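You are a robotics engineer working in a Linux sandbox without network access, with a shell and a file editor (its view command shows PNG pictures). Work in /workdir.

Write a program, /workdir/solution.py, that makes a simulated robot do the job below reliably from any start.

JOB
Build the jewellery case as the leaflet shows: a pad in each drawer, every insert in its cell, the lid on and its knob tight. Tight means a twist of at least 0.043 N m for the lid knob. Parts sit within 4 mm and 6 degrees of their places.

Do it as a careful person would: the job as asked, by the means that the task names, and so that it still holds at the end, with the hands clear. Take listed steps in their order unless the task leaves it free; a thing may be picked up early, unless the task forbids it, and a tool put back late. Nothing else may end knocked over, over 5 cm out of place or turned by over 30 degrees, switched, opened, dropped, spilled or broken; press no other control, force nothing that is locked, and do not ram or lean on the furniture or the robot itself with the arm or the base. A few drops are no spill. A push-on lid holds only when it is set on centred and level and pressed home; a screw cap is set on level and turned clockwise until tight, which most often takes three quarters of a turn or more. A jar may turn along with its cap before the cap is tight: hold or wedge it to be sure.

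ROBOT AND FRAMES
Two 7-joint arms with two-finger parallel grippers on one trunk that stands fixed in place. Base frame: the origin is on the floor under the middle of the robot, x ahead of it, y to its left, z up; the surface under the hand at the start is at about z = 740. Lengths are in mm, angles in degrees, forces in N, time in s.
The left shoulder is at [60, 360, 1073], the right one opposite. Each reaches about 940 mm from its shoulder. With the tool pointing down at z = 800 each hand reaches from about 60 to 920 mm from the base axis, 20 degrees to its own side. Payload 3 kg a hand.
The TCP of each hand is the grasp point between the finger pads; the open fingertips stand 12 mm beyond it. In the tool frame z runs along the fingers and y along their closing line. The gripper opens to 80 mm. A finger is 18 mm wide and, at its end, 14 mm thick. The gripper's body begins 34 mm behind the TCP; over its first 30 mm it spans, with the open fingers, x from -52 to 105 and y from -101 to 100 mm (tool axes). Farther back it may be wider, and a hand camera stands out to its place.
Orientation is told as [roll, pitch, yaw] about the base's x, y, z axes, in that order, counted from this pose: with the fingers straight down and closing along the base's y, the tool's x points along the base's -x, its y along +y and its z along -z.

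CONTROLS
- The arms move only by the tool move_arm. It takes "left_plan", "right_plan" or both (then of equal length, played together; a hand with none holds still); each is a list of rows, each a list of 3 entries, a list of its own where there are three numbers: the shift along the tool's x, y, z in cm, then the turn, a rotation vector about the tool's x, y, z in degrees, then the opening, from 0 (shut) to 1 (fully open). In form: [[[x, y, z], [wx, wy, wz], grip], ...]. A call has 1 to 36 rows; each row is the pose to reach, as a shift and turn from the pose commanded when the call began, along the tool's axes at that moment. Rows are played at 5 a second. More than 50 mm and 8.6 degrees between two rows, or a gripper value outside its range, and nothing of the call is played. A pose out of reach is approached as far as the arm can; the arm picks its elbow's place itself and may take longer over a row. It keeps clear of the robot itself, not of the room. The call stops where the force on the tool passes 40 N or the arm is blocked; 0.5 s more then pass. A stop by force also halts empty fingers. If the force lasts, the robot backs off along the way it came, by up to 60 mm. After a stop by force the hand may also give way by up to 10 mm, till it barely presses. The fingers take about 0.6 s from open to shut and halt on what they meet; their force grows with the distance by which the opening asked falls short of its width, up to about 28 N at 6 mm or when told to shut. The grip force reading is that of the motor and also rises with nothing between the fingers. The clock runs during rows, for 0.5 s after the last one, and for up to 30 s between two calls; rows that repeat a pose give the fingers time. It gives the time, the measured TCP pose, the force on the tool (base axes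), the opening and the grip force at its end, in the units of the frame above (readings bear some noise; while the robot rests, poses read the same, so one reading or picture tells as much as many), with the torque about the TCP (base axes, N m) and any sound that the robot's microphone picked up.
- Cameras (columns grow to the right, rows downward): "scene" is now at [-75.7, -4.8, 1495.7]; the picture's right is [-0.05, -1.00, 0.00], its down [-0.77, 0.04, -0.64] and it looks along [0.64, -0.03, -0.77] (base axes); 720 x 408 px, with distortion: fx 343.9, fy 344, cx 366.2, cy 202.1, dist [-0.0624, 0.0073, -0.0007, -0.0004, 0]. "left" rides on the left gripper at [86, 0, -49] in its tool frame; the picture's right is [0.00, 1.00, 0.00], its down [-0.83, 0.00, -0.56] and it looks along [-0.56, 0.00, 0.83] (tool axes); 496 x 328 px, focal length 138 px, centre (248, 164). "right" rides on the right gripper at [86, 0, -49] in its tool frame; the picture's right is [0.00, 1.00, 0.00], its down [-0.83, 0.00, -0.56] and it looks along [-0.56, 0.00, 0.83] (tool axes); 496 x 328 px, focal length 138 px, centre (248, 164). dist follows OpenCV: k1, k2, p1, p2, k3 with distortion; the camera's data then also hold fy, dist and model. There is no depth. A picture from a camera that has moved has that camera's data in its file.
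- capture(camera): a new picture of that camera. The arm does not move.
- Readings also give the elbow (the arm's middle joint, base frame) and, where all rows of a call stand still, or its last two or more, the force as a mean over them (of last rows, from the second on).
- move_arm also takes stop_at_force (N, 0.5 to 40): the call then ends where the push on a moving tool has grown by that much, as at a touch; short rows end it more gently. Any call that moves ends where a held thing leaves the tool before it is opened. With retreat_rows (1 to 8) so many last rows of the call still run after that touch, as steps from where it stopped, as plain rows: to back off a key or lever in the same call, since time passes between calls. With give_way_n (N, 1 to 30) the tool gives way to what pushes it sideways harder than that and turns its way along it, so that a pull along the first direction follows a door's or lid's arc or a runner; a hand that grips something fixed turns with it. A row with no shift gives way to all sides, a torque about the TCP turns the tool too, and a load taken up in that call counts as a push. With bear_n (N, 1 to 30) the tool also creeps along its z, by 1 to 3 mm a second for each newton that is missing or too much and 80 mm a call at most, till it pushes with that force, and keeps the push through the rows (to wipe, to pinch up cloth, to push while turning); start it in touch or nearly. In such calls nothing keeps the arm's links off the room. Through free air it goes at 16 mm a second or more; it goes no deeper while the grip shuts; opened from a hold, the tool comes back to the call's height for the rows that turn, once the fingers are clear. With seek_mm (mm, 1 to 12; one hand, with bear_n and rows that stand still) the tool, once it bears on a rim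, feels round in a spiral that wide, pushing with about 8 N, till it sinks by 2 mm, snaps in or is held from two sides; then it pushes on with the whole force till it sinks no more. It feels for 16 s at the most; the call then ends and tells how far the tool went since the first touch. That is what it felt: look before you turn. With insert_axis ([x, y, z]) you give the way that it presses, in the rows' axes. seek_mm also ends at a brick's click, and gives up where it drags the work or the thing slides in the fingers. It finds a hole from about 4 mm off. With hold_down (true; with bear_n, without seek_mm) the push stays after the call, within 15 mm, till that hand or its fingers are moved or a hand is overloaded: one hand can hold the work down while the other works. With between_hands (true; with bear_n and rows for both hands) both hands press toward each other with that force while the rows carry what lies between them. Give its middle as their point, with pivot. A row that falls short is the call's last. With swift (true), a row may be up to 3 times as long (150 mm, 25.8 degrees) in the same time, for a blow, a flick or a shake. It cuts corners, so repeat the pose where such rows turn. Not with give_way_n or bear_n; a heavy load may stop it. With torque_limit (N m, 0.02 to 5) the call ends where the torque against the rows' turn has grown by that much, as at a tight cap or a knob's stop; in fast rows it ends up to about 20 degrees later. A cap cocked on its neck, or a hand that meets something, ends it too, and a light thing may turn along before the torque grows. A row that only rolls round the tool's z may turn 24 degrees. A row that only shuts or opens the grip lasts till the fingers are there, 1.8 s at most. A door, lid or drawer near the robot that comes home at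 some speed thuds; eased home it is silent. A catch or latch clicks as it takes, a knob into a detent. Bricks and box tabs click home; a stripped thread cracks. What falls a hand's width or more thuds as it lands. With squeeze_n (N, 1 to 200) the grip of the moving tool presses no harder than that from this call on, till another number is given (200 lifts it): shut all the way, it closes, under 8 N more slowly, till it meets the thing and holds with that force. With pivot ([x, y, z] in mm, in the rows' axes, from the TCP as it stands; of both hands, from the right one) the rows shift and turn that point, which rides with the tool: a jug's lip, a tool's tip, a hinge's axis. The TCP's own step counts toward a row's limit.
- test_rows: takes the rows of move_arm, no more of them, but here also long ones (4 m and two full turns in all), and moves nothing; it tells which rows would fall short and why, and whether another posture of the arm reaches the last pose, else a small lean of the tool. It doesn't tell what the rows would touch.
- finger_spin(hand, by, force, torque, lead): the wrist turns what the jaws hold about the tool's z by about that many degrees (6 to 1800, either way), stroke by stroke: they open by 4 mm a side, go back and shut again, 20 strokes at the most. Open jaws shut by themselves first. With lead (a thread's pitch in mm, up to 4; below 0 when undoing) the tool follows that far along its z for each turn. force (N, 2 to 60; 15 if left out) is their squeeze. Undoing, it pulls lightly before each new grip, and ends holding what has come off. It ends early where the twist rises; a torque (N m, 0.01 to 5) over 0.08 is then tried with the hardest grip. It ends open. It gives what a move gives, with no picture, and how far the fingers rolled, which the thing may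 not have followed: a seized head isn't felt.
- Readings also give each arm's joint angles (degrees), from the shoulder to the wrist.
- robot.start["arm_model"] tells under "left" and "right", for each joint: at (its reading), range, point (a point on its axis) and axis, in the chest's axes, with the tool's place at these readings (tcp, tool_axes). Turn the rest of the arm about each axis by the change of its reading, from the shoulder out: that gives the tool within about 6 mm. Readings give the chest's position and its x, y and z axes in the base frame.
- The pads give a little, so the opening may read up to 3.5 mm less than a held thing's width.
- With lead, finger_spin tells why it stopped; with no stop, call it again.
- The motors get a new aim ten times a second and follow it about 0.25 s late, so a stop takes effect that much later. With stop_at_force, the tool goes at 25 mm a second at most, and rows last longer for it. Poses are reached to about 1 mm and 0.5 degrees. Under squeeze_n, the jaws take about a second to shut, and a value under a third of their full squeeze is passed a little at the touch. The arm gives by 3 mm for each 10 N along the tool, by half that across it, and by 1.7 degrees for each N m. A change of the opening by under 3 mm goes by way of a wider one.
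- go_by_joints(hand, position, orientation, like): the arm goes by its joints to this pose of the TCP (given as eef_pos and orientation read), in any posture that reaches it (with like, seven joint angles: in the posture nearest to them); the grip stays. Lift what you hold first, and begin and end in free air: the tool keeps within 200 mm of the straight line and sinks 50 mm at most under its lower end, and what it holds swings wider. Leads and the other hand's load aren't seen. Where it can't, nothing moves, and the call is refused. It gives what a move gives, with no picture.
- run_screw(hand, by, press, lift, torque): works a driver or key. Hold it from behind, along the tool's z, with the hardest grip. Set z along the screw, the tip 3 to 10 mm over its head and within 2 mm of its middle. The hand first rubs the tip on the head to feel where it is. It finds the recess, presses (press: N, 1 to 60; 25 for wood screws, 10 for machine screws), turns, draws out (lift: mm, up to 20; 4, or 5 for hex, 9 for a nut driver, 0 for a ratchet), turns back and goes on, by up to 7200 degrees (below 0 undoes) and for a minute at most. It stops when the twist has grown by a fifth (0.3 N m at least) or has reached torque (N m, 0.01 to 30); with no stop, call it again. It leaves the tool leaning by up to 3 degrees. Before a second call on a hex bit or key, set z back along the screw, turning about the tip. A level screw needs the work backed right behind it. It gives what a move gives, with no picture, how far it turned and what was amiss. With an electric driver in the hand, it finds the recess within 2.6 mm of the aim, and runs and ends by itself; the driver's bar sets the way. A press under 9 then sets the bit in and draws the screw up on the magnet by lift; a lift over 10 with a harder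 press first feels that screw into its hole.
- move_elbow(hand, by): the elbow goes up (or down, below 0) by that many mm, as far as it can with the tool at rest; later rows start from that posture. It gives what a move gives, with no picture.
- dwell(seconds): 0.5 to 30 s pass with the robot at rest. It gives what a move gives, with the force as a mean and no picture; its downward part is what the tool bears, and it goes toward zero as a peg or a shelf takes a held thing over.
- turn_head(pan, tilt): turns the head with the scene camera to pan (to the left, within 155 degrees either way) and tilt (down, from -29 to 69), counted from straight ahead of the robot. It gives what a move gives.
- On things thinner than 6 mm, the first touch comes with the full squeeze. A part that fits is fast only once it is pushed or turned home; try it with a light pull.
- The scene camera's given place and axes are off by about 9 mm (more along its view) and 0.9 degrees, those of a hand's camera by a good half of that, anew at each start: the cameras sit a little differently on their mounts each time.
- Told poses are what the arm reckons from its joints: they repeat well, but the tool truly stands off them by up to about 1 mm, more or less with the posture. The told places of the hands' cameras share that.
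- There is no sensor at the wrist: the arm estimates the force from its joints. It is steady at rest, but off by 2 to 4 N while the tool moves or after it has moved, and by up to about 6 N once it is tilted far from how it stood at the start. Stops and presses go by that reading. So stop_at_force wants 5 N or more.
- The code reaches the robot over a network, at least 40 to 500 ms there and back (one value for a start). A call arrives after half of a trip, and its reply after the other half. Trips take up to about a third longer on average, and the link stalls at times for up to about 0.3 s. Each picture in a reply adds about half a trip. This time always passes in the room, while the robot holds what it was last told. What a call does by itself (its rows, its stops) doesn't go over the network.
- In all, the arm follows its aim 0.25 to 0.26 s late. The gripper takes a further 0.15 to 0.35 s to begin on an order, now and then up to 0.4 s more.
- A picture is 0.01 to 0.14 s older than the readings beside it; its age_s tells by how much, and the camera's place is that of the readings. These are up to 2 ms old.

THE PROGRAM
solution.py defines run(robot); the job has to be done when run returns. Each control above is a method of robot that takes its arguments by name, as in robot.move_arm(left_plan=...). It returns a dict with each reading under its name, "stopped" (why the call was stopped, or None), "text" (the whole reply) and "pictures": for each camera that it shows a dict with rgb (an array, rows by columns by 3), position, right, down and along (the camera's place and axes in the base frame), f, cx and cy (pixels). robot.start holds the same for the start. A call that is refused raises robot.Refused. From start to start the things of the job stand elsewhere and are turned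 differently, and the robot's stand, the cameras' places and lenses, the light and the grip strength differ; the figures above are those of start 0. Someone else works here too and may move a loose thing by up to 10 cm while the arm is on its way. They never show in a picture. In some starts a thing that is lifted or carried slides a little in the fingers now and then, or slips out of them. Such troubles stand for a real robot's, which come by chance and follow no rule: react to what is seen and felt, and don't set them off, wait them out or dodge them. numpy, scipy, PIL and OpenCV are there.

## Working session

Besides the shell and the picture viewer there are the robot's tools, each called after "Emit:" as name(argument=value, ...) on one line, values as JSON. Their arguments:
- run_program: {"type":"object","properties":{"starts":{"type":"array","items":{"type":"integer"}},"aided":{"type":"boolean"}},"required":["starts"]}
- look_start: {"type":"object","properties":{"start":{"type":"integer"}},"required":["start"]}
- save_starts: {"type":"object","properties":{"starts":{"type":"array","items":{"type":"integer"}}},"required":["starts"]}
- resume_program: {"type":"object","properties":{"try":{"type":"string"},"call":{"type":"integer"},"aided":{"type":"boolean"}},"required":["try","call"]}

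Start 0 reads:
t: 0.0
left_eef_pos: [406.7, 55.2, 1090.9]
left_orientation: [0.0, 0.0, 0.0]
left_wrist_force: [0.0, 0.0, 0.0]
left_wrist_torque: [0.0, 0.0, 0.0]
left_opening: 79.9
left_gripper_force: 0.0
left_joint angles: [31.9, -15.9, 8.7, 132.8, 2.7, 63.0, 39.1]
left_elbow: [47.1, 354.2, 1399.1]
right_eef_pos: [468.6, -374.4, 1098.2]
right_orientation: [0.0, 0.0, 0.0]
right_wrist_force: [0.0, 0.0, 0.0]
right_wrist_torque: [0.0, 0.0, 0.0]
right_opening: 79.9
right_gripper_force: 0.2
right_joint angles: [-1.5, -25.5, -0.5, 140.7, -0.2, 64.9, -1.8]
right_elbow: [-1.8, -359.0, 1394.0]
chest position: [0.0, 0.0, 1072.8]
chest axes: [[1.0, 0.0, 0.0], [0.0, 1.0, 0.0], [0.0, 0.0, 1.0]]
head pan, tilt: [-3.1, 50.3]
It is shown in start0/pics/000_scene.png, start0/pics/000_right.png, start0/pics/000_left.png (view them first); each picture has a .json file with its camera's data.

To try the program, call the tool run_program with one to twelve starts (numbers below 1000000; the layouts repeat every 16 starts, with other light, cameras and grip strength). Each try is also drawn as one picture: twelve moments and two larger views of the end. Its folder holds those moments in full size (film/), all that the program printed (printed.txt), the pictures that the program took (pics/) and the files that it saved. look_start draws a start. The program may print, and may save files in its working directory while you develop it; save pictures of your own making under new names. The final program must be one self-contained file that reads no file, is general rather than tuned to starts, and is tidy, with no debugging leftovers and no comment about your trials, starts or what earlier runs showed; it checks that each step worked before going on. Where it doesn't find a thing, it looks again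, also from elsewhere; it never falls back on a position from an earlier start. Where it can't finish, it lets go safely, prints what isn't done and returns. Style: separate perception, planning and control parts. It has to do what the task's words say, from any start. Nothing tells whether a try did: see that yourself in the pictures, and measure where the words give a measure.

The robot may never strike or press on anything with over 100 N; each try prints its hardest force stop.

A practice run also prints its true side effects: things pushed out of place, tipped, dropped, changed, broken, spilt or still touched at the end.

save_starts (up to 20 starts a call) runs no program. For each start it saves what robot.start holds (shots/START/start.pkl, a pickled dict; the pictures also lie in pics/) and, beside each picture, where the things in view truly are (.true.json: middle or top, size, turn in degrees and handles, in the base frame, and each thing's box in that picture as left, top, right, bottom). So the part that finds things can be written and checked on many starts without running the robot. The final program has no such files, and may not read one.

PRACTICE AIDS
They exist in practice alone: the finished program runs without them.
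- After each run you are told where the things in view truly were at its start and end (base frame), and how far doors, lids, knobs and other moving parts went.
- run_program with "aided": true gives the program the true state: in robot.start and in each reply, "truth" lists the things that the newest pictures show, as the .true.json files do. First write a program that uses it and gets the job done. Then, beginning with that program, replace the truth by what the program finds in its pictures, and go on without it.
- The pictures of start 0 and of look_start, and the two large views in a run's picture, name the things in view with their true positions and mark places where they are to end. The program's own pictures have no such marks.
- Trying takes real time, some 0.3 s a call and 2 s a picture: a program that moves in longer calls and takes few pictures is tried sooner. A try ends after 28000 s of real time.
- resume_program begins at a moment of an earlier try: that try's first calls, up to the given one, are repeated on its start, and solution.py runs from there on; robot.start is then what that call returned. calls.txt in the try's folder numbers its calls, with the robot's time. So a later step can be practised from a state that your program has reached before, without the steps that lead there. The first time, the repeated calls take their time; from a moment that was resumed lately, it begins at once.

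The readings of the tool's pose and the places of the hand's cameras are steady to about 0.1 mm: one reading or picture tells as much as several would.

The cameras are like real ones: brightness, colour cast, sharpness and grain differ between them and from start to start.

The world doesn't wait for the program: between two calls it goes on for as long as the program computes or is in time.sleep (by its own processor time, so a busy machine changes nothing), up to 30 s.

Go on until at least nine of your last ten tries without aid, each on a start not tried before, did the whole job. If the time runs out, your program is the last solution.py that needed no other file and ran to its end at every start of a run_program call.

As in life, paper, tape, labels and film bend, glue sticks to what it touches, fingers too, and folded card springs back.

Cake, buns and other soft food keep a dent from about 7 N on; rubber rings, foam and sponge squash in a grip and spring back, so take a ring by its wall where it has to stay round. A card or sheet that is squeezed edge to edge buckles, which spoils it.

```bash
cd /workdir; ls -laR . | head -50; cat start0/pics/*.json; nproc; free -g; python3 -V
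```

```text
.:
total 16
drwxr-xr-x  4 agent agent 4096 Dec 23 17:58 .
drwxr-xr-x 22 root  root  4096 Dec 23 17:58 ..
drwxr-xr-x  2 agent agent 4096 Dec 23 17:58 pics
drwxr-xr-x  3 agent agent 4096 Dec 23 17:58 start0

./pics:
total 8
drwxr-xr-x 2 agent agent 4096 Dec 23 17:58 .
drwxr-xr-x 4 agent agent 4096 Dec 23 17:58 ..

./start0:
total 12
drwxr-xr-x 3 agent agent 4096 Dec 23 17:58 .
drwxr-xr-x 4 agent agent 4096 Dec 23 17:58 ..
drwxr-xr-x 2 agent agent 4096 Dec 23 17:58 pics

./start0/pics:
total 892
drwxr-xr-x 2 agent agent   4096 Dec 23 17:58 .
drwxr-xr-x 3 agent agent   4096 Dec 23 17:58 ..
-rw-r--r-- 1 agent agent    189 Jan  1  1970 000_left.json
-rw-r--r-- 1 agent agent 249325 Jan  1  1970 000_left.png
-rw-r--r-- 1 agent agent    196 Jan  1  1970 000_right.json
-rw-r--r-- 1 agent agent 221545 Jan  1  1970 000_right.png
-rw-r--r-- 1 agent agent    275 Jan  1  1970 000_scene.json
-rw-r--r-- 1 agent agent 417479 Jan  1  1970 000_scene.png
{"position": [319.5, 55.4, 1140.8], "right": [0.0006, 1.0, -0.0007], "down": [0.8271, -0.0, 0.562], "along": [0.562, -0.0009, -0.8271], "f": 138.2, "cx": 248.0, "cy": 164.0, "age_s": 0.033}{"position": [382.2, -375.1, 1146.7], "right": [0.0006, 1.0, -0.0003], "down": [0.8268, -0.0004, 0.5625], "along": [0.5625, -0.0006, -0.8268], "f": 138.2, "cx": 248.0, "cy": 164.0, "age_s": 0.018}{"position": [-75.7, -4.8, 1495.7], "right": [-0.0545, -0.9985, 0.0], "down": [-0.768, 0.0419, -0.6391], "along": [0.6381, -0.0348, -0.7691], "f": 343.9, "cx": 366.2, "cy": 202.1, "fy": 344.0, "dist": [-0.0624, 0.0073, -0.0007, -0.0004, 0], "model": "radial", "age_s": 0.032}2
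               total        used        free      shared  buff/cache   available
Mem:               3           0           3           0           0           3
Swap:              0           0           0
Python 3.13.15
```

View /workdir/start0/pics/000_scene.png

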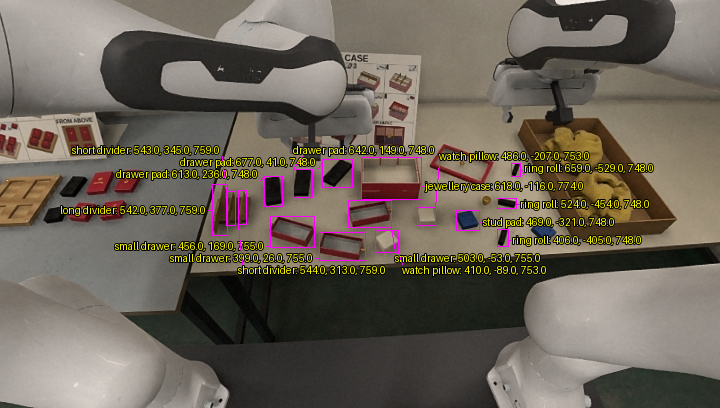

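View /workdir/start0/pics/000_right.png

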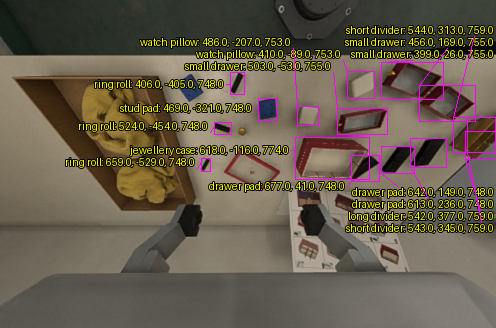

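View /workdir/start0/pics/000_left.png

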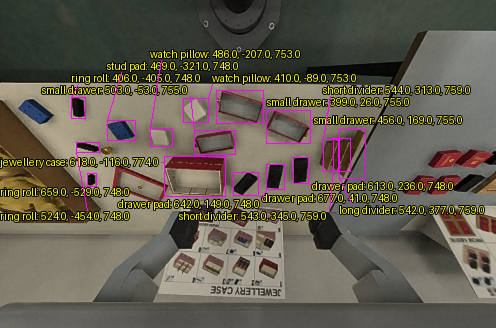

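Emit:
save_starts(starts=[0,1,2,3,4,5,6,7,8,9,10,11,12,13,14,15])

```text
shots/0: start.pkl, pics/000_scene.true.json, pics/000_right.true.json, pics/000_left.true.json
shots/1: start.pkl, pics/000_scene.true.json, pics/000_right.true.json, pics/000_left.true.json
shots/2: start.pkl, pics/000_scene.true.json, pics/000_right.true.json, pics/000_left.true.json
shots/3: start.pkl, pics/000_scene.true.json, pics/000_right.true.json, pics/000_left.true.json
shots/4: start.pkl, pics/000_scene.true.json, pics/000_right.true.json, pics/000_left.true.json
shots/5: start.pkl, pics/000_scene.true.json, pics/000_right.true.json, pics/000_left.true.json
shots/6: start.pkl, pics/000_scene.true.json, pics/000_right.true.json, pics/000_left.true.json
shots/7: start.pkl, pics/000_scene.true.json, pics/000_right.true.json, pics/000_left.true.json
shots/8: start.pkl, pics/000_scene.true.json, pics/000_right.true.json, pics/000_left.true.json
shots/9: start.pkl, pics/000_scene.true.json, pics/000_right.true.json, pics/000_left.true.json
shots/10: start.pkl, pics/000_scene.true.json, pics/000_right.true.json, pics/000_left.true.json
shots/11: start.pkl, pics/000_scene.true.json, pics/000_right.true.json, pics/000_left.true.json
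shots/12: start.pkl, pics/000_scene.true.json, pics/000_right.true.json, pics/000_left.true.json
shots/13: start.pkl, pics/000_scene.true.json, pics/000_right.true.json, pics/000_left.true.json
shots/14: start.pkl, pics/000_scene.true.json, pics/000_right.true.json, pics/000_left.true.json
shots/15: start.pkl, pics/000_scene.true.json, pics/000_right.true.json, pics/000_left.true.json
```

Emit:
look_start(start=1)

```text
t: 0.0
left_eef_pos: [510.2, 314.0, 1067.9]
left_orientation: [0.0, 0.0, 0.0]
left_wrist_force: [0.0, 0.0, 0.0]
left_wrist_torque: [0.0, 0.0, 0.0]
left_opening: 79.9
left_gripper_force: 0.1
left_joint angles: [1.7, -16.0, 3.9, 136.6, 1.3, 59.4, 4.9]
left_elbow: [52.1, 354.9, 1398.9]
right_eef_pos: [520.7, -220.9, 1031.8]
right_orientation: [0.0, 0.0, 0.0]
right_wrist_force: [0.0, 0.0, 0.0]
right_wrist_torque: [0.0, 0.0, 0.0]
right_opening: 79.9
right_gripper_force: 0.1
right_joint angles: [11.6, -8.7, 5.1, 134.7, 1.0, 54.0, 16.1]
right_elbow: [90.9, -346.0, 1398.1]
chest position: [0.1, -0.0, 1073.0]
chest axes: [[1.0, 0.0004, 0.0], [-0.0004, 1.0, 0.0], [0.0, 0.0, 1.0]]
head pan, tilt: [-0.3, 47.7]
pictures: runs/002_start1/pics/000_scene.png, runs/002_start1/pics/000_right.png, runs/002_start1/pics/000_left.png
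```

```bash
cd /workdir; ls shots/0 shots/0/pics; cat shots/0/pics/000_scene.true.json; echo; cat shots/0/pics/000_left.true.json; echo; python3 -c "
import pickle
d=pickle.load(open('shots/0/start.pkl','rb'))
for k,v in d.items():
    if k=='pictures':
        for c,p in v.items():
            print(c,{a:(b if a!='rgb' else b.shape) for a,b in p.items()})
    else: print(k,':',v)
"; pip list 2>/dev/null
```

```text
shots/0:
pics
start.pkl

shots/0/pics:
000_left.json
000_left.png
000_left.true.json
000_right.json
000_right.png
000_right.true.json
000_scene.json
000_scene.png
000_scene.true.json
{"time_s": 0.0, "things": [{"name": "jewellery case", "centre": [618.0, -116.0, 774.0], "size": [168.0, 110.0, 69.0], "yaw": 87.0, "tilt": 0, "foot_top_z": [740.0, 809.0], "box": [361, 157, 421, 199]}, {"name": "small drawer", "centre": [503.0, -53.0, 755.0], "size": [50.0, 117.0, 29.0], "yaw": 10.0, "tilt": 0, "foot_top_z": [740.0, 769.0], "box": [348, 200, 391, 227]}, {"name": "drawer pad", "centre": [677.0, 41.0, 748.0], "size": [45.0, 101.0, 16.0], "yaw": -125.0, "tilt": 0, "foot_top_z": [740.0, 756.0], "box": [322, 159, 352, 187]}, {"name": "small drawer", "centre": [399.0, 26.0, 755.0], "size": [50.0, 117.0, 29.0], "yaw": -15.0, "tilt": 0, "foot_top_z": [740.0, 769.0], "box": [319, 232, 365, 260]}, {"name": "drawer pad", "centre": [642.0, 149.0, 748.0], "size": [45.0, 101.0, 16.0], "yaw": 88.0, "tilt": 0, "foot_top_z": [740.0, 756.0], "box": [293, 169, 312, 197]}, {"name": "small drawer", "centre": [456.0, 169.0, 755.0], "size": [50.0, 117.0, 29.0], "yaw": 158.0, "tilt": 0, "foot_top_z": [740.0, 769.0], "box": [270, 216, 314, 247]}, {"name": "drawer pad", "centre": [613.0, 236.0, 748.0], "size": [45.0, 101.0, 16.0], "yaw": 100.0, "tilt": 0, "foot_top_z": [740.0, 756.0], "box":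 [264, 176, 282, 206]}, {"name": "long divider", "centre": [542.0, 377.0, 759.0], "size": [161.0, 2.0, 28.0], "yaw": 1.0, "tilt": 0, "foot_top_z": [745.0, 773.0], "box": [212, 184, 227, 235]}, {"name": "short divider", "centre": [543.0, 345.0, 759.0], "size": [103.0, 2.0, 28.0], "yaw": 1.0, "tilt": 0, "foot_top_z": [745.0, 773.0], "box": [226, 191, 235, 225]}, {"name": "short divider", "centre": [544.0, 313.0, 759.0], "size": [103.0, 2.0, 28.0], "yaw": 1.0, "tilt": 0, "foot_top_z": [745.0, 773.0], "box": [238, 190, 246, 224]}, {"name": "ring roll", "centre": [659.0, -529.0, 748.0], "size": [49.0, 15.0, 17.0], "yaw": -33.0, "tilt": 0, "foot_top_z": [740.0, 757.0], "box": [511, 163, 520, 176]}, {"name": "ring roll", "centre": [406.0, -405.0, 748.0], "size": [49.0, 15.0, 17.0], "yaw": -30.0, "tilt": 0, "foot_top_z": [740.0, 757.0], "box": [497, 229, 508, 246]}, {"name": "ring roll", "centre": [524.0, -454.0, 748.0], "size": [49.0, 15.0, 17.0], "yaw": 70.0, "tilt": 0, "foot_top_z": [740.0, 757.0], "box": [497, 198, 516, 208]}, {"name": "watch pillow", "centre": [410.0, -89.0, 753.0], "size": [49.0, 46.0, 26.0], "yaw": 120.0, "tilt": 0, "foot_top_z": [740.0, 766.0], "box": [375, 230, 398, 252]}, {"name": "stud pad", "centre": [469.0, -321.0, 748.0], "size": [49.0, 46.0, 16.0], "yaw": -170.0, "tilt": 0, "foot_top_z": [740.0, 756.0], "box": [456, 210, 479, 230]}, {"name": "watch pillow", "centre": [486.0, -207.0, 753.0], "size": [49.0, 46.0, 26.0], "yaw": -3.0, "tilt": 0, "foot_top_z": [740.0, 766.0], "box": [417, 207, 435, 225]}]}
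{"time_s": 0.0, "things": [{"name": "jewellery case", "centre": [618.0, -116.0, 774.0], "size": [168.0, 110.0, 69.0], "yaw": 87.0, "tilt": 0, "foot_top_z": [740.0, 809.0], "box": [164, 156, 225, 196]}, {"name": "small drawer", "centre": [503.0, -53.0, 755.0], "size": [50.0, 117.0, 29.0], "yaw": 10.0, "tilt": 0, "foot_top_z": [740.0, 769.0], "box": [194, 130, 235, 154]}, {"name": "drawer pad", "centre": [677.0, 41.0, 748.0], "size": [45.0, 101.0, 16.0], "yaw": -125.0, "tilt": 0, "foot_top_z": [740.0, 756.0], "box": [233, 172, 258, 195]}, {"name": "small drawer", "centre": [399.0, 26.0, 755.0], "size": [50.0, 117.0, 29.0], "yaw": -15.0, "tilt": 0, "foot_top_z": [740.0, 769.0], "box": [216, 90, 263, 123]}, {"name": "drawer pad", "centre": [642.0, 149.0, 748.0], "size": [45.0, 101.0, 16.0], "yaw": 88.0, "tilt": 0, "foot_top_z": [740.0, 756.0], "box": [266, 164, 284, 189]}, {"name": "small drawer", "centre": [456.0, 169.0, 755.0], "size": [50.0, 117.0, 29.0], "yaw": 158.0, "tilt": 0, "foot_top_z": [740.0, 769.0], "box": [266, 110, 310, 143]}, {"name": "drawer pad", "centre": [613.0, 236.0, 748.0], "size": [45.0, 101.0, 16.0], "yaw": 100.0, "tilt": 0, "foot_top_z": [740.0, 756.0], "box": [293, 157, 308, 183]}, {"name": "long divider", "centre": [542.0, 377.0, 759.0], "size": [161.0, 2.0, 28.0], "yaw": 1.0, "tilt": 0, "foot_top_z": [745.0, 773.0], "box": [339, 129, 365, 178]}, {"name": "short divider", "centre": [543.0, 345.0, 759.0], "size": [103.0, 2.0, 28.0], "yaw": 1.0, "tilt": 0, "foot_top_z": [745.0, 773.0], "box": [333, 138, 350, 171]}, {"name": "short divider", "centre": [544.0, 313.0, 759.0], "size": [103.0, 2.0, 28.0], "yaw": 1.0, "tilt": 0, "foot_top_z": [745.0, 773.0], "box": [323, 139, 338, 171]}, {"name": "ring roll", "centre": [659.0, -529.0, 748.0], "size": [49.0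, 15.0, 17.0], "yaw": -33.0, "tilt": 0, "foot_top_z": [740.0, 757.0], "box": [87, 173, 96, 186]}, {"name": "ring roll", "centre": [406.0, -405.0, 748.0], "size": [49.0, 15.0, 17.0], "yaw": -30.0, "tilt": 0, "foot_top_z": [740.0, 757.0], "box": [71, 97, 85, 118]}, {"name": "ring roll", "centre": [524.0, -454.0, 748.0], "size": [49.0, 15.0, 17.0], "yaw": 70.0, "tilt": 0, "foot_top_z": [740.0, 757.0], "box": [76, 142, 99, 152]}, {"name": "watch pillow", "centre": [410.0, -89.0, 753.0], "size": [49.0, 46.0, 26.0], "yaw": 120.0, "tilt": 0, "foot_top_z": [740.0, 766.0], "box": [183, 98, 208, 122]}, {"name": "stud pad", "centre": [469.0, -321.0, 748.0], "size": [49.0, 46.0, 16.0], "yaw": -170.0, "tilt": 0, "foot_top_z": [740.0, 756.0], "box": [107, 120, 135, 140]}, {"name": "watch pillow", "centre": [486.0, -207.0, 753.0], "size": [49.0, 46.0, 26.0], "yaw": -3.0, "tilt": 0, "foot_top_z": [740.0, 766.0], "box": [150, 128, 172, 146]}]}
stopped : None
text : t: 0.0
left_eef_pos: [406.7, 55.2, 1090.9]
left_orientation: [0.0, 0.0, 0.0]
left_wrist_force: [0.0, 0.0, 0.0]
left_wrist_torque: [0.0, 0.0, 0.0]
left_opening: 79.9
left_gripper_force: 0.0
left_joint angles: [31.9, -15.9, 8.7, 132.8, 2.7, 63.0, 39.1]
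left_elbow: [47.1, 354.2, 1399.1]
right_eef_pos: [468.6, -374.4, 1098.2]
right_orientation: [0.0, 0.0, 0.0]
right_wrist_force: [0.0, 0.0, 0.0]
right_wrist_torque: [0.0, 0.0, 0.0]
right_opening: 79.9
right_gripper_force: 0.2
right_joint angles: [-1.5, -25.5, -0.5, 140.7, -0.2, 64.9, -1.8]
right_elbow: [-1.8, -359.0, 1394.0]
chest position: [0.0, 0.0, 1072.8]
chest axes: [[1.0, 0.0, 0.0], [0.0, 1.0, 0.0], [0.0, 0.0, 1.0]]
head pan, tilt: [-3.1, 50.3]
t : 0.0
left_eef_pos : [406.7, 55.2, 1090.9]
left_orientation : [0.0, 0.0, 0.0]
left_wrist_force : [0.0, 0.0, 0.0]
left_wrist_torque : [0.0, 0.0, 0.0]
left_opening : 79.9
left_gripper_force : 0.0
left_joint angles : [31.9, -15.9, 8.7, 132.8, 2.7, 63.0, 39.1]
left_elbow : [47.1, 354.2, 1399.1]
right_eef_pos : [468.6, -374.4, 1098.2]
right_orientation : [0.0, 0.0, 0.0]
right_wrist_force : [0.0, 0.0, 0.0]
right_wrist_torque : [0.0, 0.0, 0.0]
right_opening : 79.9
right_gripper_force : 0.2
right_joint angles : [-1.5, -25.5, -0.5, 140.7, -0.2, 64.9, -1.8]
right_elbow : [-1.8, -359.0, 1394.0]
chest position : [0.0, 0.0, 1072.8]
chest axes : [[1.0, 0.0, 0.0], [0.0, 1.0, 0.0], [0.0, 0.0, 1.0]]
head pan, tilt : [-3.1, 50.3]
scene {'position': array([ -75.7,   -4.8, 1495.7]), 'right': array([-0.0545, -0.9985,  0.    ]), 'down': array([-0.768 ,  0.0419, -0.6391]), 'along': array([ 0.6381, -0.0348, -0.7691]), 'f': 343.9, 'cx': 366.2, 'cy': 202.1, 'fy': 344.0, 'dist': array([-0.0624,  0.0073, -0.0007, -0.0004,  0.    ]), 'model': 'radial', 'age_s': 0.032, 'rgb': (408, 720, 3)}
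right {'position': array([ 382.2, -375.1, 1146.7]), 'right': array([ 6.e-04,  1.e+00, -3.e-04]), 'down': array([ 8.268e-01, -4.000e-04,  5.625e-01]), 'along': array([ 5.625e-01, -6.000e-04, -8.268e-01]), 'f': 138.2, 'cx': 248.0, 'cy': 164.0, 'age_s': 0.018, 'rgb': (328, 496, 3)}
left {'position': array([ 319.5,   55.4, 1140.8]), 'right': array([ 6.e-04,  1.e+00, -7.e-04]), 'down': array([ 0.8271, -0.    ,  0.562 ]), 'along': array([ 0.562 , -0.0009, -0.8271]), 'f': 138.2, 'cx': 248.0, 'cy': 164.0, 'age_s': 0.033, 'rgb': (328, 496, 3)}
arm_model : {'left': {'at': [31.95, -15.85, 8.74, 132.76, 2.73, 62.96, 39.12], 'range': [[-164.0, 164.0], [-99.0, 99.0], [-164.0, 164.0], [6.0, 174.0], [-164.0, 164.0], [-33.0, 179.0], [-209.0, 119.0]], 'point': [[60.0, 360.0, 0.0], [60.0, 360.0, 0.0], [-13.2, 405.7, 304.0], [46.7, 353.5, 326.3], [338.6, 111.0, 225.0], [338.6, 111.0, 225.0], [406.7, 55.4, 117.9]], 'axis': [[0.0, 0.0, -1.0], [0.5292, 0.8485, 0.0], [0.2318, -0.1445, -0.962], [0.647, 0.7613, 0.0415], [-0.6907, 0.5622, 0.4549], [0.6309, 0.7759, -0.001], [0.0008, 0.0006, 1.0]], 'slides': [False, False, False, False, False, False, False], 'tcp': [406.7, 55.4, 17.9], 'tool_axes': [[-1.0, -0.0001, 0.0008], [-0.0001, 1.0, -0.0006], [-0.0008, -0.0006, -1.0]]}, 'right': {'at': [-1.48, -25.55, -0.49, 140.66, -0.24, 64.91, -1.84], 'range': [[-164.0, 164.0], [-99.0, 99.0], [-164.0, 164.0], [6.0, 174.0], [-164.0, 164.0], [-33.0, 179.0], [-209.0, 119.0]], 'point': [[60.0, -360.0, 0.0], [60.0, -360.0, 0.0], [-76.2, -356.5, 285.1], [-1.8, -359.1, 320.7], [380.7, -371.6, 232.4], [380.7, -371.6, 232.4], [468.6, -374.4, 125.3]], 'axis': [[0.0, 0.0, 1.0], [0.0259, 0.9997, 0.0], [-0.4311, 0.0112, 0.9022], [0.0336, 0.9994, 0.0037], [0.905, -0.0288, -0.4245], [0.0318, 0.9995, -0.0001], [-0.0005, -0.0001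, -1.0]], 'slides': [False, False, False, False, False, False, False], 'tcp': [468.5, -374.5, 25.3], 'tool_axes': [[-1.0, -0.0002, 0.0005], [-0.0002, 1.0, -0.0001], [-0.0005, -0.0001, -1.0]]}}
```

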